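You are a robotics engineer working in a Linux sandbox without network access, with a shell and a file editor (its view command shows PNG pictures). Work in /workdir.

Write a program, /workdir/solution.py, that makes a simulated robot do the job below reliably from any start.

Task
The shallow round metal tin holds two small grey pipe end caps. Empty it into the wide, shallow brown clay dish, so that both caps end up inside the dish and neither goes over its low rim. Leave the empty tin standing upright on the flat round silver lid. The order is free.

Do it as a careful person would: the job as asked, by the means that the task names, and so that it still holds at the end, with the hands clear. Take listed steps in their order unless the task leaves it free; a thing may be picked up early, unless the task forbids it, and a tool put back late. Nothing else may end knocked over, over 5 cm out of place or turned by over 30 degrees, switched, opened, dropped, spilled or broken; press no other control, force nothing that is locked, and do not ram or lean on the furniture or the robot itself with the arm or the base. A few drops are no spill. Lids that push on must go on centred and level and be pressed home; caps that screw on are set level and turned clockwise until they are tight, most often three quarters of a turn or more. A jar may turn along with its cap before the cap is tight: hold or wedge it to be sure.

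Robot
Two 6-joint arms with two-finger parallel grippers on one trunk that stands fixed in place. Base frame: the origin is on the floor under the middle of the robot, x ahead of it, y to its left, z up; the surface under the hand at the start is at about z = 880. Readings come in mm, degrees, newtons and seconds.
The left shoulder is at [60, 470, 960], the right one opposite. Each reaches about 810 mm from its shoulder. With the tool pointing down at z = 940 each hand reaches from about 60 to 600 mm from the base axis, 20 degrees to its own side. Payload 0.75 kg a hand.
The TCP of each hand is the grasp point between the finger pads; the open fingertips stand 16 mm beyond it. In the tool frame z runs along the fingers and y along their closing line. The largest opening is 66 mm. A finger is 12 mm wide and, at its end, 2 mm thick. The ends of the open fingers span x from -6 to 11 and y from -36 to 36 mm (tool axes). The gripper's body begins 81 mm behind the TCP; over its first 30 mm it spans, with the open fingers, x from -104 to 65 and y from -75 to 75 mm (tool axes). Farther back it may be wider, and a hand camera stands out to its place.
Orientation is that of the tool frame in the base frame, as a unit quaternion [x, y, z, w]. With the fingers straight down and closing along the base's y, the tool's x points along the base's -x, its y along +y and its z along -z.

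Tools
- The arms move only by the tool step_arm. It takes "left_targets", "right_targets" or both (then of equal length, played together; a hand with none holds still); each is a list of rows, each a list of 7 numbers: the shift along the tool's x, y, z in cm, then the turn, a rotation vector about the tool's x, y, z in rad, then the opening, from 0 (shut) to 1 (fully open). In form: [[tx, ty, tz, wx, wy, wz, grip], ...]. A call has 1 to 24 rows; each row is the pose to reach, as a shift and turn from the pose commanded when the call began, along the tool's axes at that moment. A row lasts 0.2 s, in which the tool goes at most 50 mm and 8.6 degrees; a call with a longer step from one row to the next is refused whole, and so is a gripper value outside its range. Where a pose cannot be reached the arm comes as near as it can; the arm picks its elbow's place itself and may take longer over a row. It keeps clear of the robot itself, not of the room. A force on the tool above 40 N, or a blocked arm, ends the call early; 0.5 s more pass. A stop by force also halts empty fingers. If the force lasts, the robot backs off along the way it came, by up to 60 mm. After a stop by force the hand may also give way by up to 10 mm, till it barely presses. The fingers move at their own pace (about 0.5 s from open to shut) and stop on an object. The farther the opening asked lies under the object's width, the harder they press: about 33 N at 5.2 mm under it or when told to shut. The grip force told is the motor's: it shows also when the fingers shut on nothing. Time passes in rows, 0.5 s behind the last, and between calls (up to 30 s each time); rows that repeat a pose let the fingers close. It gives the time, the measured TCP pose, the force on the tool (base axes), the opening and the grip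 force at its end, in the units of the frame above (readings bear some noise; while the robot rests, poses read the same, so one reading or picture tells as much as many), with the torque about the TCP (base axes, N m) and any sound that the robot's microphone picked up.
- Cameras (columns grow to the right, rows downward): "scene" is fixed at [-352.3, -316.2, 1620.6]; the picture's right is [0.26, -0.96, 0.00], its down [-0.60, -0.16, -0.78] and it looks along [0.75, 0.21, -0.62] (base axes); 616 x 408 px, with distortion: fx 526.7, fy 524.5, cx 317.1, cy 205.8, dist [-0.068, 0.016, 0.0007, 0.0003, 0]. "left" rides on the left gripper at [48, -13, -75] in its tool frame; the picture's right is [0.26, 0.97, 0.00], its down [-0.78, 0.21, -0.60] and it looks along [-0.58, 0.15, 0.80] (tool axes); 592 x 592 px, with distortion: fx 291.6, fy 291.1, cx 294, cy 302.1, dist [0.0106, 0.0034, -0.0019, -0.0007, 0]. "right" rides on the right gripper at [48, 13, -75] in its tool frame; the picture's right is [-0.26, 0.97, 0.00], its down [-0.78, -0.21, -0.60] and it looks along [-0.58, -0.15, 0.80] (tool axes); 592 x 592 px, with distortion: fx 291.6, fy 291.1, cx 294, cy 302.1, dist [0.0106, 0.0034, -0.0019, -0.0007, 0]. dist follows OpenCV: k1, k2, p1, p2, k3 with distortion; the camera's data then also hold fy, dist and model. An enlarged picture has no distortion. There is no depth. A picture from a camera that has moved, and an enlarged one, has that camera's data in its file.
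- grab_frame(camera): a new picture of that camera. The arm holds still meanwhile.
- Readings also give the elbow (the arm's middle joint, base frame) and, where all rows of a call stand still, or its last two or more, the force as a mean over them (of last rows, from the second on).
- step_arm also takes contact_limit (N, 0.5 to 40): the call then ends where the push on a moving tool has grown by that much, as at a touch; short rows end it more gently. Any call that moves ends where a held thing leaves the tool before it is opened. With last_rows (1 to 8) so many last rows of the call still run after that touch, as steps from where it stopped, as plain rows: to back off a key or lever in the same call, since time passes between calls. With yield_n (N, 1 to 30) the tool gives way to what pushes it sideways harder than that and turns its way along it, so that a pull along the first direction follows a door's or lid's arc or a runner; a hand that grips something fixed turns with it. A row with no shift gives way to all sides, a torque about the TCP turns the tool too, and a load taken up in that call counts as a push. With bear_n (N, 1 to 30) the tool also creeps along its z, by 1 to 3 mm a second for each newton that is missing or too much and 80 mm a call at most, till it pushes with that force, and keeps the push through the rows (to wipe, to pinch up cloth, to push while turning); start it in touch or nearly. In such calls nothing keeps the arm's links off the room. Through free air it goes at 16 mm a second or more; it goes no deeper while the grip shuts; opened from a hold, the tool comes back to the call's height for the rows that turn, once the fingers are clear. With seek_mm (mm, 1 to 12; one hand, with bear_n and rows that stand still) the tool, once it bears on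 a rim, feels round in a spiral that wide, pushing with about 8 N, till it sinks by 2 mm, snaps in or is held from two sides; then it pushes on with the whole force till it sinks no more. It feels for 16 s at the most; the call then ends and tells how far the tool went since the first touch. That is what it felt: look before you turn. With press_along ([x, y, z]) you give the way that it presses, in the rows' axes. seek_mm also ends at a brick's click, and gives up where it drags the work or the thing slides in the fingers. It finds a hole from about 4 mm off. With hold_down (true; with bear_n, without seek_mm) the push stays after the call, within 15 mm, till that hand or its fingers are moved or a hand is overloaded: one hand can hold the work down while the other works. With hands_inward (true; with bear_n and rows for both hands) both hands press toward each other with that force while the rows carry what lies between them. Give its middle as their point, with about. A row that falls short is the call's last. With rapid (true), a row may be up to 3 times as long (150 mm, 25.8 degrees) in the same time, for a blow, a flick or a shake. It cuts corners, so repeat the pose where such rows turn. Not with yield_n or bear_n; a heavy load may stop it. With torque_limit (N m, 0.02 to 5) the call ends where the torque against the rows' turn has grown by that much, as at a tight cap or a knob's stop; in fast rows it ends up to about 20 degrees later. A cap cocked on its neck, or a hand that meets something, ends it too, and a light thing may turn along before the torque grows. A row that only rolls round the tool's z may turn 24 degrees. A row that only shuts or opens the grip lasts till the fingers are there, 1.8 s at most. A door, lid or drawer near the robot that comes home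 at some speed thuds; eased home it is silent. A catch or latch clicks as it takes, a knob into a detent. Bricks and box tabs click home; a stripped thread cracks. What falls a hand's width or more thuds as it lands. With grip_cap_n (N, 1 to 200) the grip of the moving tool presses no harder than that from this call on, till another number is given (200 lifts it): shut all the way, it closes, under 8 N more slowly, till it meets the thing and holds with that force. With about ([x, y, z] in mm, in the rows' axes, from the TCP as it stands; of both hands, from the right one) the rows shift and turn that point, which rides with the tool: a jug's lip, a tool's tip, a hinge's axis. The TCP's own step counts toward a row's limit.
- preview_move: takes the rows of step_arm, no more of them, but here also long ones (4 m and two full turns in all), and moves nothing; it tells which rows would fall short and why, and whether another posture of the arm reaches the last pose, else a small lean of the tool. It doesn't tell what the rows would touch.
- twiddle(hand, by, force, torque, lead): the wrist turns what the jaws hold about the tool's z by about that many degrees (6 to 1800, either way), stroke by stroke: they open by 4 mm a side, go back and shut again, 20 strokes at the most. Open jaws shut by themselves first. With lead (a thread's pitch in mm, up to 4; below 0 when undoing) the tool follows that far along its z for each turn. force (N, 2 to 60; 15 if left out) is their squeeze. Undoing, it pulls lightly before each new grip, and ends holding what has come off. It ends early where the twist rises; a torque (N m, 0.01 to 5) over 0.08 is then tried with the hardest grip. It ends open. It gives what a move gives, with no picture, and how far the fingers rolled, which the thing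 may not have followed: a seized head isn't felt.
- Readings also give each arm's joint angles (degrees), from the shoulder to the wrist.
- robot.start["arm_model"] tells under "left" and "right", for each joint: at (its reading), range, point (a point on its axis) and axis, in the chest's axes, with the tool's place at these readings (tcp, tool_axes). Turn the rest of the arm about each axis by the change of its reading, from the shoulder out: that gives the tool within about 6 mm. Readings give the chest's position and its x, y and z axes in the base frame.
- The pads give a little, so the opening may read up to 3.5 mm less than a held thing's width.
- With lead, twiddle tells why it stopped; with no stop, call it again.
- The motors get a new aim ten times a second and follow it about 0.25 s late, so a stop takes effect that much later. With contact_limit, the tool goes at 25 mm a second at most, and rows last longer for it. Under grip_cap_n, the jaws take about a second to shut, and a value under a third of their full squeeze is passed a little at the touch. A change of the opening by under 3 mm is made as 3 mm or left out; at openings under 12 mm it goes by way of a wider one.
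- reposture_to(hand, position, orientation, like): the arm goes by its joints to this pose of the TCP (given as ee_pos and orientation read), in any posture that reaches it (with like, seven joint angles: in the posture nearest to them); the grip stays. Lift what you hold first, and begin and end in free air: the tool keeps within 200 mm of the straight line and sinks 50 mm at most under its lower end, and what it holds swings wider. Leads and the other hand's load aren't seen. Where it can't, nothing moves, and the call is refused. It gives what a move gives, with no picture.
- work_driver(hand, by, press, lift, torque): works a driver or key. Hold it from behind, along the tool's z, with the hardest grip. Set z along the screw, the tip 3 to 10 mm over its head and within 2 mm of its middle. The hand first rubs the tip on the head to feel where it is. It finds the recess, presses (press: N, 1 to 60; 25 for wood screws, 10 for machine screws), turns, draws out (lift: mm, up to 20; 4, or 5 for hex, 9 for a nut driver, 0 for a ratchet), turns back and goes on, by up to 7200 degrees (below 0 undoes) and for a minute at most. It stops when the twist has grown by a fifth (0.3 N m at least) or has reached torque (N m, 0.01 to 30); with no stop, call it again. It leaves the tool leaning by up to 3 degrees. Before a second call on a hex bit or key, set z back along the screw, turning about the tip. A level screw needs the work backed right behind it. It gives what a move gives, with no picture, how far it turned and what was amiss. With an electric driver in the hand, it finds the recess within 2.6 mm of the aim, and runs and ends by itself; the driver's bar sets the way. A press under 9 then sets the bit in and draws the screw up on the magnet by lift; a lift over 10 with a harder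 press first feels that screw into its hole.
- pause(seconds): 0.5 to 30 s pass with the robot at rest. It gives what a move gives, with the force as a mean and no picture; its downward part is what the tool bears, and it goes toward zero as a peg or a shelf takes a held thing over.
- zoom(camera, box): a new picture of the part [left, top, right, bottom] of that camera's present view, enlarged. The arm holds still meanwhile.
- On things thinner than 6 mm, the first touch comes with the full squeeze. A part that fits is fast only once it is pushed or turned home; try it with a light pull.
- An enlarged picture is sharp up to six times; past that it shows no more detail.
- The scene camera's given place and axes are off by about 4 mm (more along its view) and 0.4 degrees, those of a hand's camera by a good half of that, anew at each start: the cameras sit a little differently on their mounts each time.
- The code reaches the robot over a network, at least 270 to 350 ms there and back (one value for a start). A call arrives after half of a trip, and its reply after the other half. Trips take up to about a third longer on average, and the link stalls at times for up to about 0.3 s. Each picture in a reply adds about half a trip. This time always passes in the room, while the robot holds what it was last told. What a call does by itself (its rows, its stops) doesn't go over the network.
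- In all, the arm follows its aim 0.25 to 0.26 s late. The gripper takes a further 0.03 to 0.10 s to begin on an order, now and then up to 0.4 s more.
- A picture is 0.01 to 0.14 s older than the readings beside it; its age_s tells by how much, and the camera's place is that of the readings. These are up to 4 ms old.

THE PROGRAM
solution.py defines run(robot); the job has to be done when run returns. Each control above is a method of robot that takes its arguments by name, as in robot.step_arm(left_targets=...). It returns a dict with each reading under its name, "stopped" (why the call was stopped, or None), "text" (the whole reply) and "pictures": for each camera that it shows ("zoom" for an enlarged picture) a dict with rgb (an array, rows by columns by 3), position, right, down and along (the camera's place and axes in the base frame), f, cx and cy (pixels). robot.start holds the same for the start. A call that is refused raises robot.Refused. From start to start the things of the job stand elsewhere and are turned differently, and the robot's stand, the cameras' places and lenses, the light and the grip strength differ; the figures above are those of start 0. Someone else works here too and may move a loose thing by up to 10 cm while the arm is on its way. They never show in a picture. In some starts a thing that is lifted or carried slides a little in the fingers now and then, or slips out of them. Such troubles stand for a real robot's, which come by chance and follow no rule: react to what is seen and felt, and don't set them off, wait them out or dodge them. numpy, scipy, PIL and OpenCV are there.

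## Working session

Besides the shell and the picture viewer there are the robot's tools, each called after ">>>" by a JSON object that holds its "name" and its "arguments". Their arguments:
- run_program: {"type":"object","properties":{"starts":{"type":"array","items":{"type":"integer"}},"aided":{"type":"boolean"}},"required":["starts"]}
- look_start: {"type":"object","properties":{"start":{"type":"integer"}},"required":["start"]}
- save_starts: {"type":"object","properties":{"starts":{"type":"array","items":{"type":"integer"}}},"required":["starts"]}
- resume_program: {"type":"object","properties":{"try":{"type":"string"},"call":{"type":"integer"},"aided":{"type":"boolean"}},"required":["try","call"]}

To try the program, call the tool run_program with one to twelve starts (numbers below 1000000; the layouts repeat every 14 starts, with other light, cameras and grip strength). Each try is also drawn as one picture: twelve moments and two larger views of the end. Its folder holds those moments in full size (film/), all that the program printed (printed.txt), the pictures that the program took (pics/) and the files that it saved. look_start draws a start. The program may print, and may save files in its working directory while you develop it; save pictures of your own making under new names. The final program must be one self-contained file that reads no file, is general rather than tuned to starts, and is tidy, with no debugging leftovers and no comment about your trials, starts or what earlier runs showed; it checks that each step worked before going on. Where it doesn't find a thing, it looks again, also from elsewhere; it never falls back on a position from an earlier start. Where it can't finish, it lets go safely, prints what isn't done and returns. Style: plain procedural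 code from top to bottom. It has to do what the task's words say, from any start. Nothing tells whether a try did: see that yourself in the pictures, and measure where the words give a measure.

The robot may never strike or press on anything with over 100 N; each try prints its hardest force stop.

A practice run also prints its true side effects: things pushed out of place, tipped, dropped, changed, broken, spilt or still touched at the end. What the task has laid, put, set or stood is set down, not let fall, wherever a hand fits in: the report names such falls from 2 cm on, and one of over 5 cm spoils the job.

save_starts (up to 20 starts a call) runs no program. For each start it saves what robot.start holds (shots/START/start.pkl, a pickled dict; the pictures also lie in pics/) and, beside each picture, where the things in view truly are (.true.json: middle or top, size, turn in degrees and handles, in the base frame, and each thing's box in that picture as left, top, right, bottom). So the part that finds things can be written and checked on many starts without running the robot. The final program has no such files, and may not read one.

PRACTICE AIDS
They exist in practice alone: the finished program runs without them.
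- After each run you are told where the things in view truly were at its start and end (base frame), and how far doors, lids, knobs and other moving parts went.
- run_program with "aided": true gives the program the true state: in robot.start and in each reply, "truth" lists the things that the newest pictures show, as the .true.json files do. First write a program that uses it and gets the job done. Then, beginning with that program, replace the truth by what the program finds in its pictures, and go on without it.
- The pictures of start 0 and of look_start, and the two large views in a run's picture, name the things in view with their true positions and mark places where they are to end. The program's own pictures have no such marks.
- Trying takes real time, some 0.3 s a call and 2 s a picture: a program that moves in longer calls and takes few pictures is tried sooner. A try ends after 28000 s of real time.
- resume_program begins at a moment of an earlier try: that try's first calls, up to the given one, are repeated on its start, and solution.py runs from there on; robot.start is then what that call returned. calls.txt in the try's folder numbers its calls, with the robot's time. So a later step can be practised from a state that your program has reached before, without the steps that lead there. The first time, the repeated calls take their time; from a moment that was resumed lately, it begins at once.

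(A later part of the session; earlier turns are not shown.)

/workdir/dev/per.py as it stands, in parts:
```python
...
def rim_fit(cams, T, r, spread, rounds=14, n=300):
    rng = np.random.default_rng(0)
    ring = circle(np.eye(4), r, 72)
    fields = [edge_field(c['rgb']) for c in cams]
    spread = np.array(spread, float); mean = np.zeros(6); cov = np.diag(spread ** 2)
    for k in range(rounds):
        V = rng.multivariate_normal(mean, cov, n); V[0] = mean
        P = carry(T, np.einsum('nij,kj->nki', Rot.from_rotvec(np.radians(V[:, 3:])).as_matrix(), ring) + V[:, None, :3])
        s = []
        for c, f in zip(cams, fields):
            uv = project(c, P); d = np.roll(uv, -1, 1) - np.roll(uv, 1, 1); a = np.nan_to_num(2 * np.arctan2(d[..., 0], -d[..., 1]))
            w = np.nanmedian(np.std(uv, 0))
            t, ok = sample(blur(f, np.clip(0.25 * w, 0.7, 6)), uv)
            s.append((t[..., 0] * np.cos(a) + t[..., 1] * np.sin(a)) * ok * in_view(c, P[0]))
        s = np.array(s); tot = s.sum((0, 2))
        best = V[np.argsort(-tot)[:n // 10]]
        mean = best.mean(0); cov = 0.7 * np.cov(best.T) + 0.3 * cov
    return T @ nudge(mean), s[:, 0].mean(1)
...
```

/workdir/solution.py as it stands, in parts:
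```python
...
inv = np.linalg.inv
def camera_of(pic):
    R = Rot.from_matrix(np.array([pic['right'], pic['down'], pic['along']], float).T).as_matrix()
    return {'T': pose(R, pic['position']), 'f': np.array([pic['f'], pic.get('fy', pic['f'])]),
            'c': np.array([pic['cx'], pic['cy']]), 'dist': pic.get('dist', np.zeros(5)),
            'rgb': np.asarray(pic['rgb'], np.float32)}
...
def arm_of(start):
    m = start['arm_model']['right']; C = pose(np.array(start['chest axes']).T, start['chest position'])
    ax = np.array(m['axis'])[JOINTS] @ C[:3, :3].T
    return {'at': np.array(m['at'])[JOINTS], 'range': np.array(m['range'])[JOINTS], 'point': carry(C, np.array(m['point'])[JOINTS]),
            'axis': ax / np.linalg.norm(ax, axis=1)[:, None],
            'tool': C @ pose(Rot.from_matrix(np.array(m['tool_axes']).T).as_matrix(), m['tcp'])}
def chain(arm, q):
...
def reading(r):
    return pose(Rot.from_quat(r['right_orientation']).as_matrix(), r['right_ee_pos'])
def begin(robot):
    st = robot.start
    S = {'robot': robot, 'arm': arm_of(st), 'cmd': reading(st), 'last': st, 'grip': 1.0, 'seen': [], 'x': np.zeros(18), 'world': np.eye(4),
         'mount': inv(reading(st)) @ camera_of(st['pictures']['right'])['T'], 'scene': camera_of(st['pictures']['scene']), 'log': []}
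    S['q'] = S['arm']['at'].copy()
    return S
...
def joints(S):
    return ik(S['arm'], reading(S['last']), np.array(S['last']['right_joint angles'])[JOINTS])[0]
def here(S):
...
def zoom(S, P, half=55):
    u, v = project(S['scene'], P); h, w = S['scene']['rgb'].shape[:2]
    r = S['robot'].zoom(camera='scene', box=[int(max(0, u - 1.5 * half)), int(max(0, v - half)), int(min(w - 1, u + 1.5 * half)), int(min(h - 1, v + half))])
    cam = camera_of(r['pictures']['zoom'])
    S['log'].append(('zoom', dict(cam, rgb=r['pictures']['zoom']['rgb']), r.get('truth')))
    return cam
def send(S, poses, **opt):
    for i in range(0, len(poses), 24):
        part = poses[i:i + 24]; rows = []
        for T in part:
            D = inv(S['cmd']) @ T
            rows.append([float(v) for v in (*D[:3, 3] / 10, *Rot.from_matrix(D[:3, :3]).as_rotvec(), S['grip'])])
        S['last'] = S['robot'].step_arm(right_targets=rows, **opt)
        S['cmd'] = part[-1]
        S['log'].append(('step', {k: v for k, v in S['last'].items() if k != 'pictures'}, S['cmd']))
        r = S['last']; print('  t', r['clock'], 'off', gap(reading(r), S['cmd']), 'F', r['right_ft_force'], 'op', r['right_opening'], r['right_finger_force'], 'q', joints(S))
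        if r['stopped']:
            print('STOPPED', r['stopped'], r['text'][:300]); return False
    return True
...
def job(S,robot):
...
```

View /workdir/pics/a.png

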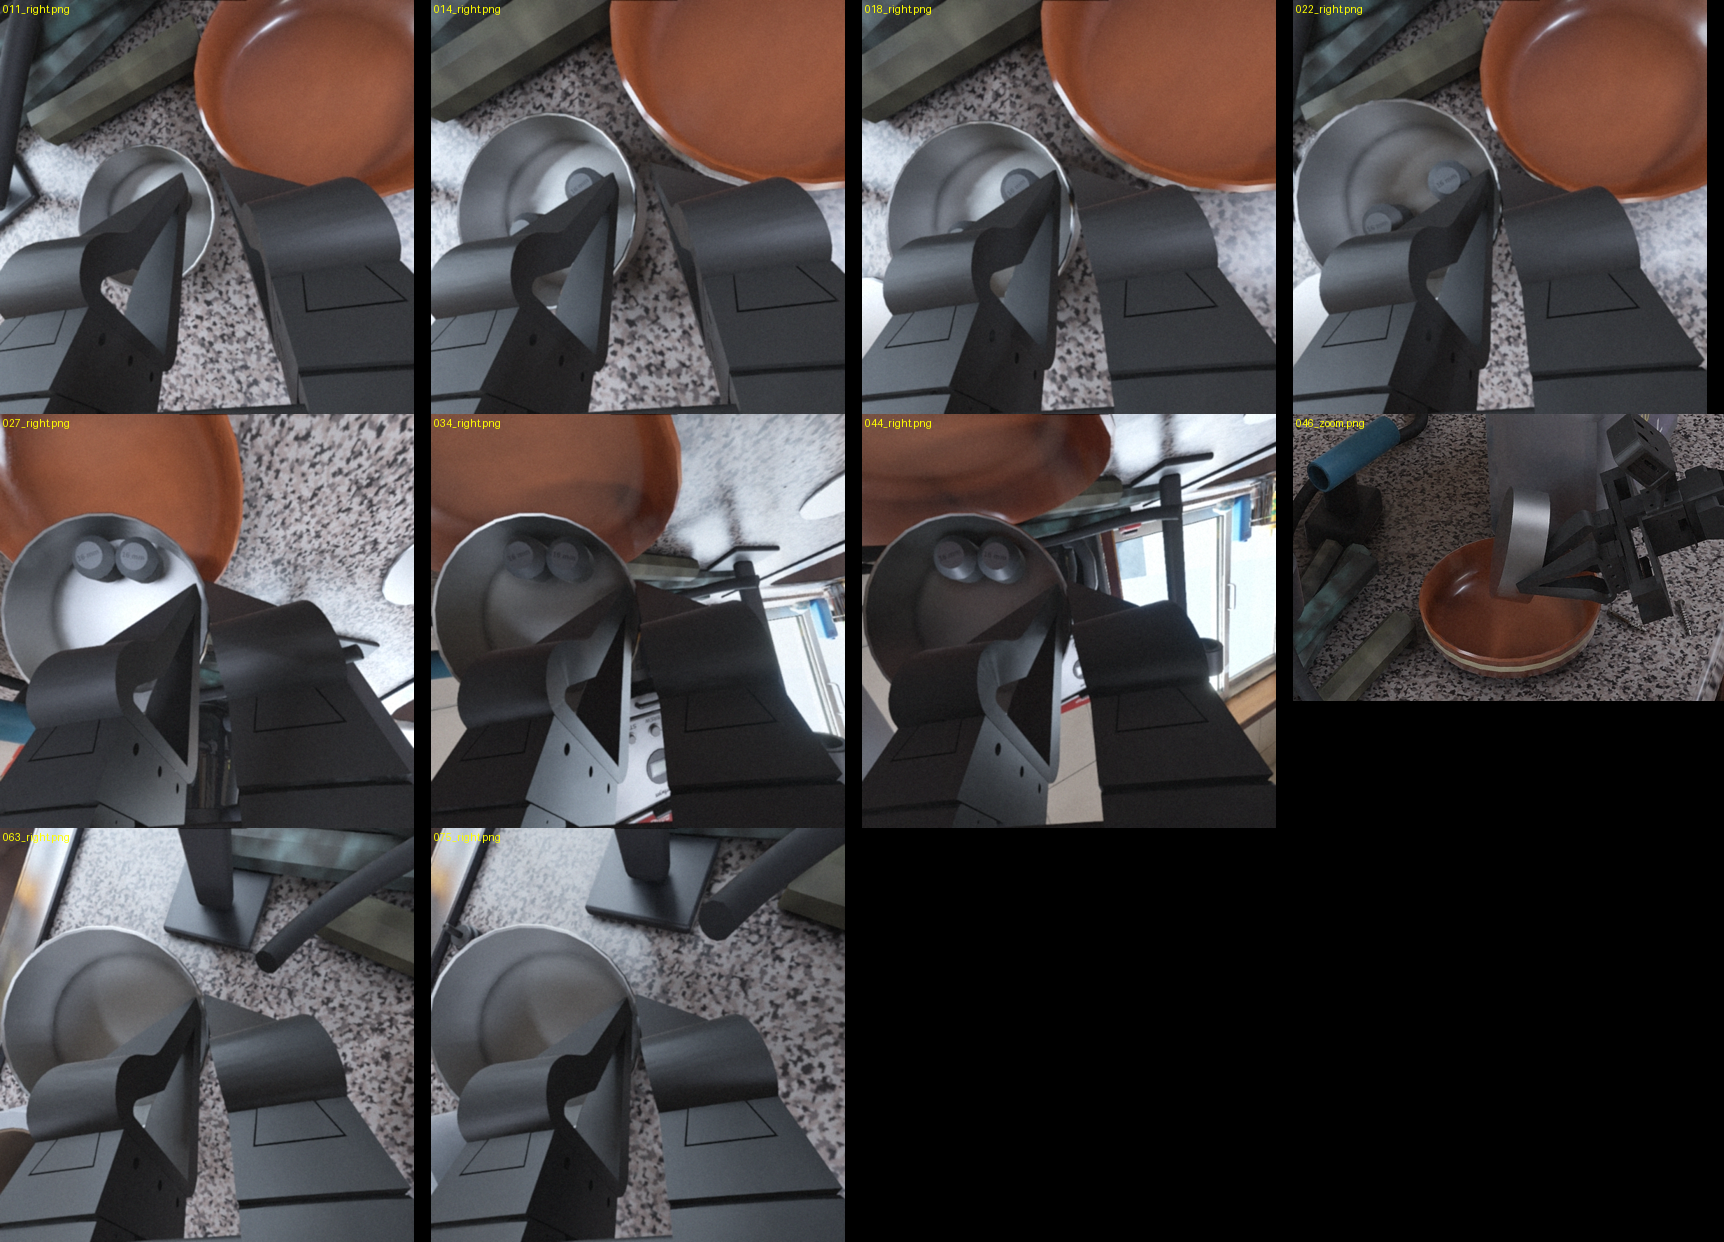

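```bash
cd /workdir
cat > dev/main.py <<'E'
"""Tip the caps from the tin into the clay dish, then stand the tin on the lid (right arm).

All places are measured in one frame, that of a top view of the counter taken by the scene
camera. Matching the counter's grain in a hand picture to that view tells where the hand truly
is. Poses are 4 x 4 matrices, in mm; angles are in degrees.
"""
import cv2
import numpy as np
from numpy.linalg import inv, norm
from scipy.optimize import least_squares
from scipy.spatial.transform import Rotation

TOP = 880.0                                 # height of the counter
TIN_R, TIN_H = 46.4, 30.0
DISH_R, DISH_H, DISH_FLOOR = 75.0, 37.0, 6.0
LID_R, LID_H = 39.6, 4.0
CAP_R, CAP_H = 10.5, 18.0
RINGS = {'dish': (DISH_R, DISH_H, 2.5), 'tin': (TIN_R, TIN_H, 1.0), 'lid': (LID_R, LID_H, 1.0)}
AREA = (180, -680), (760, 160)              # the counter within the right arm's reach
JOINTS = [0, 1, 3, 4, 5, 6]
FULL_OPENING = 66.0
LEANS = (40, 30)                            # of the hand at the grip; it lets the tin tip further
GRIP_DEPTH = 14.0


class Setback(Exception):
    """A step did not work out."""


# ---------------------------------------------------------------- geometry

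def turn(axis, degrees):
    return Rotation.from_euler(axis, degrees, degrees=True).as_matrix()


def pose(R=np.eye(3), p=(0, 0, 0)):
    T = np.eye(4)
    T[:3, :3], T[:3, 3] = R, p
    return T


def nudge(v):
    return pose(Rotation.from_rotvec(v[3:], degrees=True).as_matrix(), v[:3])


def gap(A, B):
    """Shift and turn that lead from B to A."""
    return np.r_[A[:3, 3] - B[:3, 3], Rotation.from_matrix(A[:3, :3] @ B[:3, :3].T).as_rotvec(degrees=True)]


def place(T, points):
    return np.asarray(points, float) @ T[:3, :3].T + T[:3, 3]


def raised(T, height):
    return pose(p=(0, 0, height)) @ T


def circle(radius, z=0.0, n=72):
    a = np.arange(n) * 2 * np.pi / n
    return np.c_[radius * np.cos(a), radius * np.sin(a), np.full(n, z)]


def grid(lo, hi, z, step=1.0):
    X, Y = np.meshgrid(np.arange(lo[0], hi[0], step), np.arange(lo[1], hi[1], step))
    return np.stack([X, Y, np.full_like(X, z, float)], -1).astype(float)


def tilt_of(T):
    return np.degrees(np.arccos(np.clip(T[2, 2], -1, 1)))


def hand_pose(point, heading, lean):
    """Fingers down, then leant so that they point along the heading, with the camera on top."""
    return pose(turn('z', heading) @ turn('y', -lean) @ np.diag([1.0, -1, -1]), point)


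def grip_pose(lean):
    """The hand on the tin's wall, in the tin's frame (origin in the rim's middle, lip along x)."""
    T = hand_pose((0, 0, 0), 0, lean)
    T[:3, 3] = np.array([10.0, 1 - TIN_R, -GRIP_DEPTH]) - T[:3, :3] @ [4, 0, 16]
    return T


def hand_gap(points, opening):
    """Distance from points in the tool frame to the fingers, rail, cameras and wrist."""
    x, y, z = np.moveaxis(points, -1, 0)
    along = [-78, -62, -52, -38, 16]
    finger = ((np.interp(z, along, [-16, -22, -22, -16, 0]), np.interp(z, along, [6, 5, 4, 3, 0]), -78),
              (np.interp(z, along, [25, 32, 33, 24, 10]), np.interp(z, along, [26, 25, 25, 22, 2]), 16),
              (x, np.abs(y) - opening / 2, z))
    boxes = [((-20, -76, -103), (28, 76, -76)), ((23, 3, -97), (66, 23, -77)),
             ((-108, -24, -137), (-30, 24, -96)), ((-35, -35, -240), (35, 35, -100))]
    parts = [finger] + [(lo, hi, (x, y, z)) for lo, hi in boxes]
    return np.min([np.sqrt(sum(np.maximum(np.maximum(a - v, v - b), 0) ** 2 for a, b, v in zip(*part)))
                   for part in parts], 0)


# ---------------------------------------------------------------- the arm

def arm_of(start):
    model = start['arm_model']['right']
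    chest = pose(np.array(start['chest axes']).T, start['chest position'])
    axes = np.array(model['axis'])[JOINTS] @ chest[:3, :3].T
    tool = pose(Rotation.from_matrix(np.array(model['tool_axes']).T).as_matrix(), model['tcp'])
    return {'at': np.array(model['at'])[JOINTS], 'range': np.array(model['range'])[JOINTS],
            'point': place(chest, np.array(model['point'])[JOINTS]),
            'axis': axes / norm(axes, axis=1)[:, None], 'tool': chest @ tool}


def chain(arm, q):
    """The tool's pose and each joint's point and axis at the angles q."""
    T, points, axes = np.eye(4), [], []
    turns = Rotation.from_rotvec(arm['axis'] * (q - arm['at'])[:, None], degrees=True).as_matrix()
    for R, point, axis in zip(turns, arm['point'], arm['axis']):
        points.append(place(T, point))
        axes.append(T[:3, :3] @ axis)
        T = T @ pose(R, point - R @ point)
    return T @ arm['tool'], np.array(points), np.array(axes)


def forward(arm, q):
    return chain(arm, q)[0]


def solve(arm, T, q, planar=False):
    """Joint angles near q for the pose T, and how far they miss it. Planar: the forearm does not roll."""
    lever = 60 if planar else 200
    for _ in range(50):
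        now, points, axes = chain(arm, q)
        miss = gap(T, now) * np.r_[1, 1, 1, [np.radians(lever)] * 3]
        J = np.c_[np.cross(axes, now[:3, 3] - points), axes * lever].T
        J[:, 3] *= not planar
        step = np.degrees(np.linalg.solve(J.T @ J + 25 * np.eye(6), J.T @ miss))
        if np.abs(step).max() < 0.005:
            break
        q = np.clip(q + step * min(1, 10 / np.abs(step).max()), *arm['range'].T)
    return q, norm(miss)


def read_pose(reply):
    return pose(Rotation.from_quat(reply['right_orientation']).as_matrix(), reply['right_ee_pos'])


def begin(robot):
    start = robot.start
    arm = arm_of(start)
    return {'robot': robot, 'arm': arm, 'reply': start, 'command': read_pose(start), 'opening': FULL_OPENING,
            'aim': arm['at'].copy(), 'way': np.zeros(6),
            'lag': np.array([[0, 1.3, 0.5, 0, 0, 0], [0, -0.4, -0.35, 0, 0, 0]]),
            'mount': inv(read_pose(start)) @ camera_of(start['pictures']['right'])['T'],
            'scene': camera_of(start['pictures']['scene']), 'sightings': [], 'errors': np.zeros(18),
            'world': np.eye(4), 'held': None, 'at': {}, 'bare': None, 'masks': {}}


def read_joints(S):
    return solve(S['arm'], read_pose(S['reply']), np.array(S['reply']['right_joint angles'])[JOINTS])[0]


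def true_pose(S, q):
    return S['world'] @ forward(S['arm'], q + S['errors'][:6])


def here(S):
    return true_pose(S, read_joints(S))


def joints_for(S, T, q, planar=False):
    q, miss = solve(S['arm'], inv(S['world']) @ T, q + S['errors'][:6], planar)
    return q - S['errors'][:6], miss


def bearing(S, point):
    """Direction from the shoulder to a point."""
    x, y = (np.asarray(point)[:2] - place(S['world'], S['arm']['point'][0])[:2])
    return np.degrees(np.arctan2(y, x))


def heading_of(S, T):
    """The hand's heading, counted so that the wrist never has to wind through its stop."""
    away = bearing(S, T[:3, 3])
    return away + (np.degrees(np.arctan2(T[0, 1], -T[1, 1])) - away + 320) % 360 - 320


def route(S, A, B, pivot=np.eye(4)):
    """Poses from A to B on which the pivot, a frame that rides with the tool, goes straight."""
    a, b = heading_of(S, A), heading_of(S, B)
    A, B = A @ pivot, B @ pivot
    first = turn('z', -a) @ A[:3, :3]
    swing = gap(pose(turn('z', -b) @ B[:3, :3]), pose(first))
    shift = B[:3, 3] - A[:3, 3]
    n = int(max(norm(shift) / 10, (abs(b - a) + norm(swing)) / 3)) + 1
    return [pose(turn('z', a + (b - a) * k) @ nudge(swing * k)[:3, :3] @ first, A[:3, 3] + shift * k) @ inv(pivot)
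            for k in np.arange(1, n + 1) / n]


def plan(S, poses, planar=False):
    """Joint angles along the poses, or None if the arm cannot follow them."""
    path = [S['aim']]
    for T in poses:
        q, miss = joints_for(S, T, path[-1], planar)
        if miss > (8 if planar else 3):
            return None
        path.append(q)
    return np.array(path)


def send(S, commands):
    """Play the commanded poses, as rows relative to the pose commanded before."""
    for first in range(0, len(commands), 24):
        part = commands[first:first + 24]
        steps = [gap(inv(S['command']) @ T, np.eye(4)) for T in part]
        rows = [[*map(float, s[:3] / 10), *map(float, np.radians(s[3:])), S['opening'] / FULL_OPENING] for s in steps]
        S['reply'] = S['robot'].step_arm(right_targets=rows)
        S['command'] = part[-1]
        if S['reply']['stopped']:
            S['command'], S['aim'] = read_pose(S['reply']), read_joints(S)
            raise Setback('the arm stopped: %s' % S['reply']['stopped'])


def follow(S, poses, mm=25, degrees=7, planar=False, free=True):
    """Go through true poses at a pace per row. Each joint is led by the lag it has shown that way."""
    path = plan(S, poses, planar)
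    if path is None:
        raise Setback('a place is out of reach')
    tools = [forward(S['arm'], q) for q in path]
    spans = [max(norm(g[:3]) / mm, norm(g[3:]) / degrees, 1e-6) for g in map(gap, tools[1:], tools[:-1])]
    clock = np.r_[0, np.cumsum(spans)]
    commands = [S['command']]
    for t in np.linspace(0, clock[-1], int(clock[-1]) + 2)[1:]:
        q = np.array([np.interp(t, clock, column) for column in path.T])
        S['way'] = np.clip(S['way'] + (q - S['aim']) / 0.15, -1, 1)
        S['aim'] = q
        lag = (S['lag'][0] * (1 - S['way']) + S['lag'][1] * (1 + S['way'])) / 2
        T, last = forward(S['arm'], q - lag), commands[-1]
        g = gap(T, last)
        n = int(max(norm(g[:3]) / 48, norm(g[3:]) / 8.4)) + 1
        commands += [pose(nudge(g * k / n)[:3, :3] @ last[:3, :3], last[:3, 3] + g[:3] * k / n) for k in range(1, n + 1)]
    send(S, commands[1:] + commands[-1:])
    if free and abs(S['aim'][4]) > 12:
        left = np.clip(read_joints(S) - S['aim'], -1, 1)
        S['lag'] += 0.8 * left * np.array([1 - S['way'], 1 + S['way']]) / 2


def travel(S, T, pivot=np.eye(4), **how):
    follow(S, route(S, true_pose(S, S['aim']), T, pivot), **how)


def settle(S, T, within, **how):
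    """Go to T and correct until the hand is there."""
    travel(S, T, **how)
    for _ in range(4):
        if norm(gap(T, here(S))[:3]) < within:
            return
        S['aim'] = read_joints(S)
        follow(S, [T], planar=how.get('planar', False))


def set_fingers(S, opening):
    S['opening'] = opening
    send(S, [S['command']] * 4)


def holding(S):
    return S['opening'] == 0 and S['reply']['right_opening'] > 1.2


# ---------------------------------------------------------------- pictures

def camera_of(picture):
    R = Rotation.from_matrix(np.array([picture['right'], picture['down'], picture['along']], float).T).as_matrix()
    rgb = np.asarray(picture['rgb'], np.float32)
    return {'T': pose(R, picture['position']), 'f': np.array([picture['f'], picture.get('fy', picture['f'])]),
            'c': np.array([picture['cx'], picture['cy']]), 'dist': picture.get('dist', np.zeros(5)),
            'rgb': rgb, 'open': np.ones(rgb.shape[:2], np.float32)}


def project(cam, points):
    P = place(inv(cam['T']), points)
    depth = np.where(P[..., 2] > 0.3 * norm(P, axis=-1), P[..., 2], np.nan)
    x, y = P[..., 0] / depth, P[..., 1] / depth
    k1, k2, p1, p2, k3 = cam['dist']
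    r2 = x * x + y * y
    s = 1 + r2 * (k1 + r2 * (k2 + r2 * k3))
    return np.stack([x * s + 2 * p1 * x * y + p2 * (r2 + 2 * x * x),
                     y * s + p1 * (r2 + 2 * y * y) + 2 * p2 * x * y], -1) * cam['f'] + cam['c']


def rays(cam, shape, step=1):
    """Points 1 mm deep on the lines of sight of every step-th pixel, taking the lens as ideal."""
    pixels = grid((step / 2 - 0.5,) * 2, (shape[1] - 0.5, shape[0] - 0.5), 1, step)
    pixels[..., :2] = (pixels[..., :2] - cam['c']) / cam['f']
    return pixels


def sample(image, pixels, border=cv2.BORDER_REPLICATE):
    pixels = np.nan_to_num(pixels, nan=-9).clip(-9, 9999).astype(np.float32)
    return cv2.remap(image, pixels, None, cv2.INTER_LINEAR, borderMode=border)


def view(cam, points):
    """The colours that a camera shows at a grid of points, and which of them it can see."""
    pixels = project(cam, points)
    return sample(cam['rgb'], pixels), sample(cam['open'], pixels, cv2.BORDER_CONSTANT) > 0.99


def blur(image, sigma):
    return cv2.GaussianBlur(np.asarray(image, np.float32), (0, 0), sigma)


def grain(cam, points):
    rgb, seen = view(cam, points)
    grey = np.log(rgb.mean(2) + 10)
    return (blur(grey, 0.8) - blur(grey, 4)) * seen, seen


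def edges(rgb, sigma=0.8):
    """Edge directions as doubled angles, of length near 1 on a clear edge."""
    logs = blur(np.log(rgb + 10), sigma)
    slope = cv2.Sobel(logs, -1, 1, 0) + 1j * cv2.Sobel(logs, -1, 0, 1)
    doubled = (slope * slope).sum(2)
    energy = blur((np.abs(slope) ** 2).sum(2), sigma) + 0.05
    return blur(np.dstack([doubled.real, doubled.imag]), sigma) / energy[..., None]


def scene_view(S, lo, hi, times=3):
    """An enlarged view of a part of the counter, joined from as many pictures as that takes."""
    scene = S['scene']
    rows, columns = scene['open'].shape
    cam = dict(scene, f=scene['f'] * times, c=scene['c'] * times, dist=np.zeros(5))
    cam['rgb'] = np.zeros((rows * times, columns * times, 3), np.float32)
    cam['open'] = np.zeros((rows * times, columns * times), np.float32)
    wanted = project(scene, grid(lo, hi, TOP, 15)).reshape(-1, 2)
    wanted = wanted[((wanted > 3) & (wanted < (columns - 4, rows - 4))).all(1)]
    size = np.array([columns, rows]) / times
    sight = place(cam['T'], rays(cam, cam['open'].shape) * 1000)
    while len(wanted):
        band = wanted[wanted[:, 1] < wanted[:, 1].min() + size[1] - 10]
        corner = np.clip(band.min(0) - 5, 0, (columns - 1, rows - 1) - size)
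        box = [int(v) for v in (*corner, *(corner + size))]
        rgb, seen = view(camera_of(S['robot'].zoom(camera='scene', box=box)['pictures']['zoom']), sight)
        cam['rgb'][seen], cam['open'][seen] = rgb[seen], 1
        wanted = wanted[~((wanted >= corner) & (wanted <= corner + size - 2)).all(1)]
    return cam


def scene_near(S, point, reach):
    return scene_view(S, point[:2] - reach, point[:2] + reach)


# ---------------------------------------------------------------- where the hand truly is

def grain_matches(S, cam, reach, half=13, stride=14):
    """Pairs of counter points: where the picture puts a patch of grain, and where the map has it."""
    G, known = S['map']
    texture, seen = grain(cam, G)
    pairs = []
    for i in range(half, G.shape[0] - half, stride):
        for j in range(half, G.shape[1] - half, stride):
            patch = np.s_[i - half:i + half + 1, j - half:j + half + 1]
            if not seen[patch].all() or np.median(np.abs(texture[patch])) < 0.02:
                continue
            top, left = max(0, i - half - reach), max(0, j - half - reach)
            fit = cv2.matchTemplate(known[top:i + half + reach + 1, left:j + half + reach + 1],
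                                    texture[patch], cv2.TM_CCOEFF_NORMED)
            a, b = np.unravel_index(fit.argmax(), fit.shape)
            if fit[a, b] > 0.5 and 0 < a < fit.shape[0] - 1 and 0 < b < fit.shape[1] - 1:
                fine = [(u - w) / (2 * (u - 2 * v + w) - 1e-9) for u, v, w in (fit[a, b - 1:b + 2], fit[a - 1:a + 2, b])]
                pairs.append((G[i, j], G[top + a + half, left + b + half] + [*fine, 0]))
    return np.array(pairs).reshape(-1, 2, 3)


def locate(S, cam, doubt):
    """The camera's true pose from the counter's grain, or None. doubt: how far off it may be, in mm."""
    for reach, tolerance in ((doubt, 3.0), (8, 1.5), (4, 1.0)):
        pairs = grain_matches(S, cam, reach)
        if len(pairs) < 12:
            return None
        warp, good = cv2.findHomography(pairs[:, 0, :2].copy(), pairs[:, 1, :2].copy(), cv2.RANSAC, tolerance)
        if warp is None or good.sum() < 12:
            return None
        pairs = pairs[good.ravel() > 0]
        pixels = project(cam, pairs[:, 0])

        def misses(v):
            off = project(dict(cam, T=cam['T'] @ nudge(v)), pairs[:, 1]) - pixels
            return np.r_[np.nan_to_num(off, nan=99).ravel(), v / [30, 30, 30, 6, 6, 6]]

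        best = least_squares(misses, np.zeros(6), loss='soft_l1')
        cam = dict(cam, T=cam['T'] @ nudge(best.x))
    spread = 0.4 * np.sqrt(np.diag(inv(best.jac.T @ best.jac)))
    return cam['T'] if spread[:3].max() < 0.8 else None


def eye(S):
    return S['mount'] @ nudge(S['errors'][12:])


def calibrate(S, q, camera):
    """Fit the errors of the joints, the map and the camera's mount to all sightings so far."""
    S['sightings'].append((q, camera))
    usual = np.r_[1, 1, 1, 3, 3, 3, 12, 12, 4, 0.5, 0.5, 0.5, 1.5, 1.5, 4, 0.3, 0.3, 0.3]
    middle = pose(p=(*np.mean(AREA, 0), TOP))

    def misses(e):
        world, mount = middle @ nudge(e[6:12]) @ inv(middle), S['mount'] @ nudge(e[12:])
        offs = [gap(world @ forward(S['arm'], q + e[:6]) @ mount, T) / [0.7, 0.7, 0.7, 0.2, 0.2, 0.2]
                for q, T in S['sightings']]
        return np.r_[np.ravel(offs), e / usual]

    if S['held'] is None:
        S['errors'] = least_squares(misses, S['errors'], loss='soft_l1', f_scale=2, max_nfev=8).x
    S['world'] = camera @ inv(forward(S['arm'], q + S['errors'][:6]) @ eye(S))


def past_fingers(S, cam):
    """Which pixels of a hand picture the fingers leave free."""
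    opening = round(S['reply']['right_opening'] / 2) * 2
    if opening not in S['masks']:
        sight = rays(cam, cam['open'].shape, 4)
        gaps = [hand_gap(place(S['mount'], sight * depth), opening) for depth in np.arange(16, 115, 2.5)]
        free = (np.min(gaps, 0) > 1.2).astype(np.float32)
        S['masks'][opening] = cv2.resize(free, cam['open'].shape[::-1])
    return S['masks'][opening]


def look(S, picture=None, fix=True):
    """A hand picture with its true pose. 'located' tells whether the counter confirmed that pose."""
    cam = camera_of(picture or S['robot'].grab_frame(camera='right')['pictures']['right'])
    q = solve(S['arm'], cam['T'] @ inv(S['mount']), read_joints(S))[0]
    cam.update(T=true_pose(S, q) @ eye(S), open=past_fingers(S, cam))
    found = locate(S, cam, 20 if len(S['sightings']) > 1 else 45) if fix else None
    if found is not None:
        calibrate(S, q, found)
        cam['T'] = found
    return dict(cam, located=found is not None, tool=cam['T'] @ inv(eye(S)))


# ---------------------------------------------------------------- finding things

def grainy(cam, points):
    """Where a camera shows the speckled counter at these points."""
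    texture, seen = grain(cam, points)
    busy = blur(np.abs(texture) > 0.045, 3.5)
    return (busy > 0.45) & seen


def clay(rgb):
    r, g, b = np.moveaxis(blur(rgb, 1.0) + 5, -1, 0)
    return (r > 1.25 * g) & (r > 1.45 * b) & (g > 0.95 * b)


def spread_over(image, kernel):
    return cv2.filter2D(np.asarray(image, np.float32), -1, kernel / np.abs(kernel).sum(), borderType=cv2.BORDER_CONSTANT)


def likeness(cams, name, lo, hi, lift=0.0):
    """For each place, how much it looks like the middle of the thing, judged by rim, inside and surround."""
    radius, height, width = RINGS[name]
    edge = int(radius) + 16
    G = grid(np.subtract(lo, edge), np.add(hi, edge), TOP + height + lift)
    y, x = np.mgrid[-edge:edge + 1, -edge:edge + 1]
    r, doubled = np.hypot(x, y), 2 * np.arctan2(y, x)
    rim = np.exp(-0.5 * ((r - radius) / width) ** 2)
    inside, around = 1.0 * (r < radius - 7), 1.0 * (np.abs(r - radius - 10) < 4)
    sums = np.zeros((6, *G.shape[:2]))
    for cam in cams:
        rgb, seen = view(cam, G)
        field, counter = edges(rgb) * seen[..., None], grainy(cam, G)
        fitting = clay(rgb) if name == 'dish' else ~counter & ~clay(rgb) & seen
        outside = ~clay(rgb) & seen if name == 'dish' else counter | clay(rgb) & seen
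        round_edge = sum(spread_over(field[..., k], rim * wave) * np.abs(rim * wave).sum() / rim.sum()
                         for k, wave in enumerate((np.cos(doubled), np.sin(doubled))))
        sums += [round_edge, spread_over(seen, rim), spread_over(fitting & seen, inside),
                 spread_over(seen, inside), spread_over(outside, around), spread_over(seen, around)]
    sharp, within, without = sums[0::2] / np.maximum(sums[1::2], 0.45)
    score = sharp * np.clip(within / 0.7, 0, 1) ** 2 * np.clip(0.4 + without, 0, 1)
    return G[edge:-edge, edge:-edge], score[edge:-edge, edge:-edge]


def find(S, cams, name, lo, hi, lift=0.0, least=0.25):
    """The middle of a thing's rim within lo..hi, or None."""
    G, score = likeness(cams, name, lo, hi, lift)
    if name == 'lid' and 'tin' in S['at'] and S['held'] is None:
        score[norm(G[..., :2] - S['at']['tin'][:2], axis=-1) < TIN_R] = 0
    best = np.unravel_index(score.argmax(), score.shape)
    if score[best] < least:
        return None
    weight = np.maximum(score - 0.8 * score[best], 0) * (norm(G - G[best], axis=-1) < 5)
    return (G * weight[..., None]).sum((0, 1)) / weight.sum()


def refind(S, cams, name, reach=130):
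    """Update a thing's place from fresh pictures. Gives how far it has moved, or None if it is not seen."""
    last = S['at'][name]
    found = find(S, cams, name, last[:2] - reach, last[:2] + reach)
    if found is None:
        return None
    S['at'][name] = found
    return norm(found[:2] - last[:2])


def note_bare(S, cam):
    bare = grainy(cam, S['map'][0])
    S['bare'] = bare if S['bare'] is None else S['bare'] | bare


def clutter(S):
    """Counter points covered by other things than those of the job."""
    G = S['map'][0]
    _, labels, stats, _ = cv2.connectedComponentsWithStats(cv2.morphologyEx(S['bare'].astype(np.uint8), cv2.MORPH_OPEN, np.ones((9, 9))))
    large = 1 + np.flatnonzero(stats[1:, cv2.CC_STAT_AREA] > 4000)
    counter = np.zeros(labels.shape, np.uint8)
    if len(large):
        cv2.fillConvexPoly(counter, cv2.convexHull(cv2.findNonZero(np.isin(labels, large).astype(np.uint8))), 1)
    covered = (cv2.erode(counter, np.ones((15, 15))) > 0) & ~S['bare']
    for name, middle in S['at'].items():
        covered &= norm(G[..., :2] - middle[:2], axis=-1) > RINGS[name][0] + 8
    covered = cv2.morphologyEx(covered.astype(np.uint8), cv2.MORPH_OPEN, cv2.getStructuringElement(cv2.MORPH_ELLIPSE, (19, 19)))
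    return G[::6, ::6][covered[::6, ::6] > 0]


def fit_rim(cams, anchor, offset, spread):
    """Fit the tin's rim. The tin is at anchor @ change @ offset; spread is the change's likely size."""
    random = np.random.default_rng(0)
    rim = place(offset, circle(TIN_R))
    fields = [edges(cam['rgb']) * (cam['open'] > 0.99)[..., None] for cam in cams]
    spread = np.array(spread, float) + 1e-3
    mean, cov = np.zeros(6), np.diag(spread ** 2)
    for _ in range(22):
        V = random.multivariate_normal(mean, cov, 500)
        V[0] = mean
        turns = Rotation.from_rotvec(V[:, 3:], degrees=True).as_matrix()
        P = place(anchor, np.einsum('nij,kj->nki', turns, rim) + V[:, None, :3])
        scores = []
        for cam, field in zip(cams, fields):
            pixels = np.nan_to_num(project(cam, P), nan=-9)
            along = np.roll(pixels, -1, 1) - np.roll(pixels, 1, 1)
            doubled = 2 * np.arctan2(along[..., 0], -along[..., 1])
            soft = np.clip(0.15 * np.median(pixels.std(0)), 0.9, 4)
            found = sample(blur(field, soft), pixels, cv2.BORDER_CONSTANT)
            scores.append((found[..., 0] * np.cos(doubled) + found[..., 1] * np.sin(doubled)).mean(1))
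        best = V[np.argsort(0.004 * ((V / spread) ** 2).sum(1) - np.sum(scores, 0))[:40]]
        mean, cov = best.mean(0), 0.6 * np.cov(best.T) + 0.4 * cov
    return anchor @ nudge(mean) @ offset, [s[0] for s in scores]


def measure_grip(S, hand, scene=None):
    """Update how the tin sits in the fingers."""
    if not holding(S):
        raise Setback('the tin is not in the fingers')
    pinch = pose(p=(0, -TIN_R, -GRIP_DEPTH / 2))
    cams = [hand] + ([scene] if scene else [])
    tin, scores = fit_rim(cams, hand['tool'] @ S['held'] @ pinch, inv(pinch), [0, 1, 3, 7, 7, 7])
    if scores[0] < 0.2:
        return False
    held = inv(hand['tool']) @ tin
    side = held[:3, :3].T @ [0, -1, 0]
    S['held'] = held @ pose(turn('z', np.degrees(np.arctan2(-side[0], side[1]))))
    return True


def hide_tin(S, hand):
    """The hand picture without the pixels of the held tin."""
    outline = project(hand, place(hand['tool'] @ S['held'], np.r_[circle(TIN_R + 3), circle(TIN_R + 3, -TIN_H)]))
    free = hand['open'].copy()
    cv2.fillConvexPoly(free, cv2.convexHull(outline[np.isfinite(outline).all(1)].astype(np.int32)), 0)
    return dict(hand, open=free)


def things_in_tin(S, hand):
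    """Length of sharp outlines (mm) inside the held tin near its lip, where caps come to lie."""
    G = grid((0, -36), (44, 36), -TIN_H / 2, 0.5)
    rgb, seen = view(hand, place(hand['tool'] @ S['held'], G))
    grey = blur(np.log(rgb.mean(2) + 10), 1.2)
    outline = cv2.Canny(*[(cv2.Sobel(grey, -1, *d) * 1000).astype(np.int16) for d in ((1, 0), (0, 1))], 150, 300, L2gradient=True)
    return 0.5 * ((outline > 0) & (cv2.erode(seen.astype(np.uint8), np.ones((9, 9))) > 0) & (norm(G[..., :2], axis=-1) < TIN_R - 5)).sum()


def survey(S):
    """Map the counter and find the dish, the tin and the lid."""
    cam = scene_view(S, *AREA)
    G = grid(*AREA, TOP)
    S['map'] = G, grain(cam, G)[0]
    note_bare(S, cam)
    for name in RINGS:
        found = find(S, [cam], name, *AREA)
        if found is not None:
            S['at'][name] = found
    hand = look(S, S['robot'].start['pictures']['right'])
    if hand['located']:
        note_bare(S, hand)


# ---------------------------------------------------------------- the steps of the job

def stance(S, poses_for, opening, headings):
    """Of the candidates (heading, hand pose, bonus), the one that is in reach and has the most room."""
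    others = clutter(S)
    low = np.concatenate([others + (0, 0, h) for h in (10, 30, 50)] +
                         [S['at']['dish'] + circle(DISH_R + 2 - d / 4, -d) for d in (0, 12)])
    high = np.concatenate([others + (0, 0, h) for h in (80, 120, 160, 200)])
    ranked = []
    for heading in headings:
        for T, bonus in poses_for(heading):
            room = [hand_gap(place(inv(T), P), opening).min(initial=99) for P in (low, high)]
            ranked.append((min(room[0], 16) + 0.2 * min(room[1], 30) + bonus, heading, T))
    for _, heading, T in sorted(ranked, key=lambda entry: -entry[0]):
        above = raised(T, 70)
        if plan(S, route(S, true_pose(S, S['aim']), above)[::4] + route(S, above, T)[::3] + [raised(T, -8)]) is not None:
            return heading, T
    raise Setback('there is no way to reach it')


def look_from_above(S, point, heading, height=140):
    """Look straight down on a point with open fingers."""
    S['opening'] = FULL_OPENING
    T = hand_pose(np.r_[point[:2], TOP + height] - turn('z', heading) @ [25, 0, 0], heading, 37)
    travel(S, T)
    hand = look(S)
    if hand['located']:
        note_bare(S, hand)
    return hand


def grip_stance(S):
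    tin = S['at']['tin']
    away = bearing(S, tin)

    def candidates(heading):
        return [(pose(turn('z', heading), tin) @ grip_pose(lean), -0.6 * (LEANS[0] - lean) - 0.03 * abs(heading - away + 60))
                for lean in LEANS]

    return stance(S, candidates, 18, away + np.arange(-130, -14, 5))


def grip_tin(S):
    """Pinch the tin's wall and lift it."""
    for _ in range(6):
        heading, T = grip_stance(S)
        grip = inv(pose(turn('z', heading), S['at']['tin'])) @ T
        S['opening'] = 50
        travel(S, raised(T, 70))
        hand = look(S)
        moved = refind(S, [hand], 'tin')
        if moved is None or not hand['located']:
            raise Setback('the tin is not where it was')
        refind(S, [hand], 'dish')
        if moved > 8:
            continue
        S['opening'] = 18
        T = pose(turn('z', heading), S['at']['tin']) @ grip
        settle(S, raised(T, 24), 2.5, mm=12)
        moved = refind(S, [look(S)], 'tin')
        if moved is None or moved > 4:
            travel(S, raised(T, 70))
            continue
        T = pose(turn('z', heading), S['at']['tin']) @ grip
        settle(S, T, 2, mm=6)
        set_fingers(S, 0)
        if not holding(S) or S['reply']['right_opening'] > 12:
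            set_fingers(S, 24)
            travel(S, raised(T, 70), mm=10)
            continue
        S['held'] = inv(grip)
        travel(S, raised(T, 40), mm=10)
        return
    raise Setback('the tin could not be gripped')


def tin_now(S):
    return true_pose(S, S['aim']) @ S['held']


def carry(S, tin, floor, **how):
    """Bring the held tin to a pose, with its lowest point no lower than floor on the way."""
    poses = route(S, true_pose(S, S['aim']), tin @ inv(S['held']), S['held'])
    body = np.r_[circle(TIN_R), circle(TIN_R, -TIN_H)]
    lifted = [raised(T, max(0, floor - place(T @ S['held'], body)[:, 2].min())) for T in poses]
    follow(S, lifted, **how)


def pouring_pose(S, tilt):
    """The tin's pose with its lip low over the dish's middle and the hand in line with the arm."""
    dish, hand = S['at']['dish'], inv(S['held'])
    heading = bearing(S, dish) - 180
    for _ in range(4):
        R = turn('z', heading) @ turn('y', tilt)
        tin = pose(R, np.r_[dish[:2], TOP + DISH_FLOOR + 28] - R @ [TIN_R, 0, 0])
        T = tin @ hand
        heading += bearing(S, T[:3, 3]) - 180 - heading_of(S, T)
    around = np.r_[dish + circle(DISH_R + 2), grid(dish[:2] - 260, dish[:2] + 260, TOP + 5, 8).reshape(-1, 3)]
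    body = np.r_[circle(TIN_R), circle(TIN_R, -TIN_H)]
    while True:
        P = place(tin, body)
        under = TOP + np.interp(norm(P[:, :2] - dish[:2], axis=1), [45, 65], [DISH_FLOOR + 25, DISH_H + 8])
        if (P[:, 2] > under).all() and hand_gap(place(inv(tin @ hand), around), 4).min() > 10:
            return tin
        tin = raised(tin, 1.5)


def tip(S, first, last, degrees):
    tilts = np.linspace(first, last, int(abs(last - first) / 5) + 2)
    follow(S, [pouring_pose(S, tilt) @ inv(S['held']) for tilt in tilts], mm=20, degrees=degrees, planar=True)


def check_dish(S, hand):
    """See the grip and the dish afresh. Gives how far the dish has moved."""
    scene = scene_near(S, (S['at']['dish'] + tin_now(S)[:3, 3]) / 2, 70)
    measure_grip(S, hand, scene)
    moved = refind(S, [hide_tin(S, hand), scene], 'dish')
    if moved is None:
        moved = refind(S, [scene_near(S, S['at']['dish'], 180)], 'dish')
    if moved is None:
        raise Setback('the dish is not where it was')
    return moved


def pour(S):
    """Tip the held tin over the dish until it is empty."""
    floor = TOP + DISH_H + 10
    check_dish(S, look(S))
    for _ in range(4):
        carry(S, tin_now(S), floor, mm=10)
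        carry(S, pouring_pose(S, 35), floor)
        if check_dish(S, look(S)) < 10:
            break
    tip(S, 35, 80, 6)
    measure_grip(S, look(S, fix=False))
    tilt = 80
    for goal in (114, 124, 134):
        tip(S, tilt, goal, 2.5)
        tilt = goal
        S['reply'] = S['robot'].pause(seconds=1)
        hand = look(S, fix=False)
        measure_grip(S, hand)
        if things_in_tin(S, hand) < 15:
            break
    tip(S, tilt, 35, 7)
    carry(S, tin_now(S), floor, mm=10)


def set_down(S, point):
    """Lower the level tin until it bears on what is under it, let go and lift the hand off."""
    T = pose(turn('z', heading_of(S, true_pose(S, S['aim']))), point + (0, 0, TIN_H)) @ inv(S['held'])
    settle(S, raised(T, 8), 2, mm=6)
    start = here(S)[2, 3]
    for depth in np.arange(3, 25, 3):
        follow(S, [raised(T, 8 - depth)], free=False)
        if depth - (start - here(S)[2, 3]) > 3:
            break
    set_fingers(S, 34)
    S['held'], S['at']['tin'] = None, point + (0, 0, TIN_H)
    S['aim'] = read_joints(S)
    travel(S, raised(here(S), 70), mm=10)


def stand_on_lid(S):
    floor = TOP + 60
    for _ in range(4):
        lid = S['at']['lid']
        away = bearing(S, lid)

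        def candidates(heading):
            return [(pose(turn('z', heading), lid + (0, 0, TIN_H)) @ inv(S['held']), -0.03 * abs(heading - away + 30))]

        heading, _ = stance(S, candidates, 34, away + np.arange(-130, -14, 5))
        R = turn('z', heading)
        carry(S, pose(R, np.r_[lid[:2], floor + TIN_H] - R @ [95, 0, 0]), min(floor, TOP + DISH_H + 10))
        hand, scene = look(S), scene_near(S, lid - R @ [40, 0, 0], 70)
        measure_grip(S, hand, scene)
        moved = refind(S, [hide_tin(S, hand), scene], 'lid')
        if moved is None:
            moved = refind(S, [scene_near(S, lid, 150)], 'lid')
        if moved is None:
            raise Setback('the lid is not where it was')
        if moved < 10:
            break
    lid = S['at']['lid']
    carry(S, pose(R, np.r_[lid[:2], floor + TIN_H]), floor - 5)
    carry(S, pose(R, lid + (0, 0, TIN_H + 22)), TOP, mm=10)
    measure_grip(S, look(S), scene_near(S, lid, 60))
    set_down(S, lid)


def run(robot):
    S = begin(robot)
    survey(S)
    tin = S['at']['tin']
    start = true_pose(S, S['aim'])
    travel(S, pose(start[:3, :3], (min(start[0, 3], tin[0] - 130), tin[1] - 30, start[2, 3])), mm=35)
    look(S)
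    hand = look_from_above(S, tin, bearing(S, tin) - 60)
    for name in RINGS:
        refind(S, [hand], name)
    grip_tin(S)
    pour(S)
    stand_on_lid(S)
    look_from_above(S, S['at']['lid'], bearing(S, S['at']['lid']) - 40)
    look_from_above(S, S['at']['dish'], bearing(S, S['at']['dish']) - 40)
    scene_near(S, S['at']['dish'], 70)
E
cat > dev/harness.py <<'E'


# ================= development harness (not part of the final program)
import pickle as _pk, traceback as _tb, time as _time
np.set_printoptions(precision=1, suppress=True, linewidth=250)
_LOG, _TXT, _ST = [], [], {}
def _say(*a): _TXT.append(' '.join(str(x) for x in a))
def _slim(cam):
    if cam is None: return None
    if '_slim' not in cam or cam['_slim'][0] is not cam['open']:
        c = {k: v for k, v in cam.items() if k != '_slim'}
        c['rgb'] = cv2.imencode('.png', cam['rgb'].astype(np.uint8))[1]; c['open'] = cv2.imencode('.png', (cam['open'] * 255).astype(np.uint8))[1]
        cam['_slim'] = (cam['open'], c)
    return cam['_slim'][1]
def _tr(*names):
    return [(t['name'].split()[-1], t['centre'], t.get('tilt')) for t in _ST.get('truth') or [] if t['name'] in names]
class _Proxy:
    def __init__(s, r): s.r = r; s.start = r.start; s.Refused = r.Refused; s.n = 0
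    def __getattr__(s, name):
        def call(**k):
            s.n += 1; out = getattr(s.r, name)(**k); _ST['n'] = s.n
            if 'truth' in out: _ST['truth'] = out['truth']
            if 'clock' in out: _ST['t'] = out['clock']
            extra = {k: v for k, v in out.items() if not k.startswith(('left', 'right', 'chest')) and k not in ('text', 'clock', 'truth', 'pictures', 'taken', 'stopped') and 'times; it' not in k}
            if out.get('stopped') or extra: _say('  !! call', s.n, name, out.get('stopped'), extra)
            return out
        return call
def _wrap(name, after):
    f = globals().get(name)
    if f is None: return
    def g(*a, **k):
        out = f(*a, **k); after(out, *a, **k); return out
    globals()[name] = g
def _enter(name):
    f = globals().get(name)
    if f is None: return
    def g(*a, **k):
        _say('==', name, 'call', _ST.get('n'), 't', _ST.get('t'))
        try: return f(*a, **k)
        except Setback as e: _say('  SETBACK in', name, e); raise
    globals()[name] = g
def _a_follow(out, S, poses, *a, **k):
    r = S['reply']; _say('  move c%d t%.0f' % (_ST['n'], r['clock']), here(S)[:3, 3], 'err', gap(here(S), poses[-1]), 'op', r['right_opening'], 'Fz', r['right_ft_force'][2], 'q', S['aim'].round(0))
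def _a_look(out, S, *a, **k):
    _ST['S'] = S; _LOG.append(('look', _slim(out), {'truth': _ST.get('truth'), 'held': S['held'], 'at': dict(S['at']), 'n': _ST.get('n')}))
    _say('  look #%d' % (len(_LOG) - 1), out['located'], _tr('pad tin', 'pipe end cap'))
def _a_scene(out, S, *a, **k):
    _ST['S'] = S; _LOG.append(('scene', _slim(out), {'truth': _ST.get('truth'), 'held': S['held'], 'at': dict(S['at']), 'n': _ST.get('n')}))
def _a_like(out, cams, name, *a, **k):
    G, s = out; i = np.unravel_index(s.argmax(), s.shape); s2 = np.where(norm(G - G[i], axis=-1) > 25, s, 0)
    _say('   find', name, len(cams), G[i], '%.2f next %.2f' % (s[i], s2.max()), _tr({'tin': 'pad tin', 'lid': 'tin lid', 'dish': 'clay dish'}[name]))
def _a_rim(out, cams, *a, **k):
    _say('   rim', np.round(out[1], 2).tolist(), 'mid', place(out[0], [0, 0, -15]), 'tilt %.1f' % tilt_of(out[0]), _tr('pad tin'))
def _a_grip(out, S, *a, **k): _say('   held', out, gap(grip_pose(LEANS[0]) @ S['held'], np.eye(4)))
def _a_stance(out, S, *a, **k):
    _say('   stance %.0f' % out[0], 'lean %.0f' % (180 - tilt_of(out[1]))); _LOG.append(('stance', None, {'clutter': clutter(S), 'bare': np.packbits(S['bare']), 'T': out[1], 'at': dict(S['at'])}))
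_wrap('follow', _a_follow); _wrap('look', _a_look); _wrap('scene_view', _a_scene); _wrap('likeness', _a_like); _wrap('fit_rim', _a_rim)
_wrap('measure_grip', _a_grip); _wrap('stance', _a_stance)
for _n in ('things_in_tin', 'caps_in_dish'): _wrap(_n, lambda out, *a, _n=_n, **k: _say('  ', _n, out))
for _n in ('survey', 'grip_tin', 'pour', 'stand_on_lid', 'set_down', 'inspect', 'recover', 'fetch_cap'): _enter(_n)
_run = run
def run(robot):
    _ST['truth'] = robot.start.get('truth'); t0 = _time.process_time()
    try: _run(_Proxy(robot))
    except Exception: _say(_tb.format_exc()); print('CRASH', _tb.format_exc()[-300:])
    finally:
        _say('cpu %.0f' % (_time.process_time() - t0), 'errors', _ST['S']['errors'], 'lag', _ST['S']['lag'].tolist().__repr__()[:0])
        open('trace.txt', 'w').write('\n'.join(_TXT) + '\n'); _pk.dump(_LOG, open('log.pkl', 'wb'))
E
cat dev/main.py dev/harness.py > solution.py; python3 -c "import solution"
```

```text
(no output)
```

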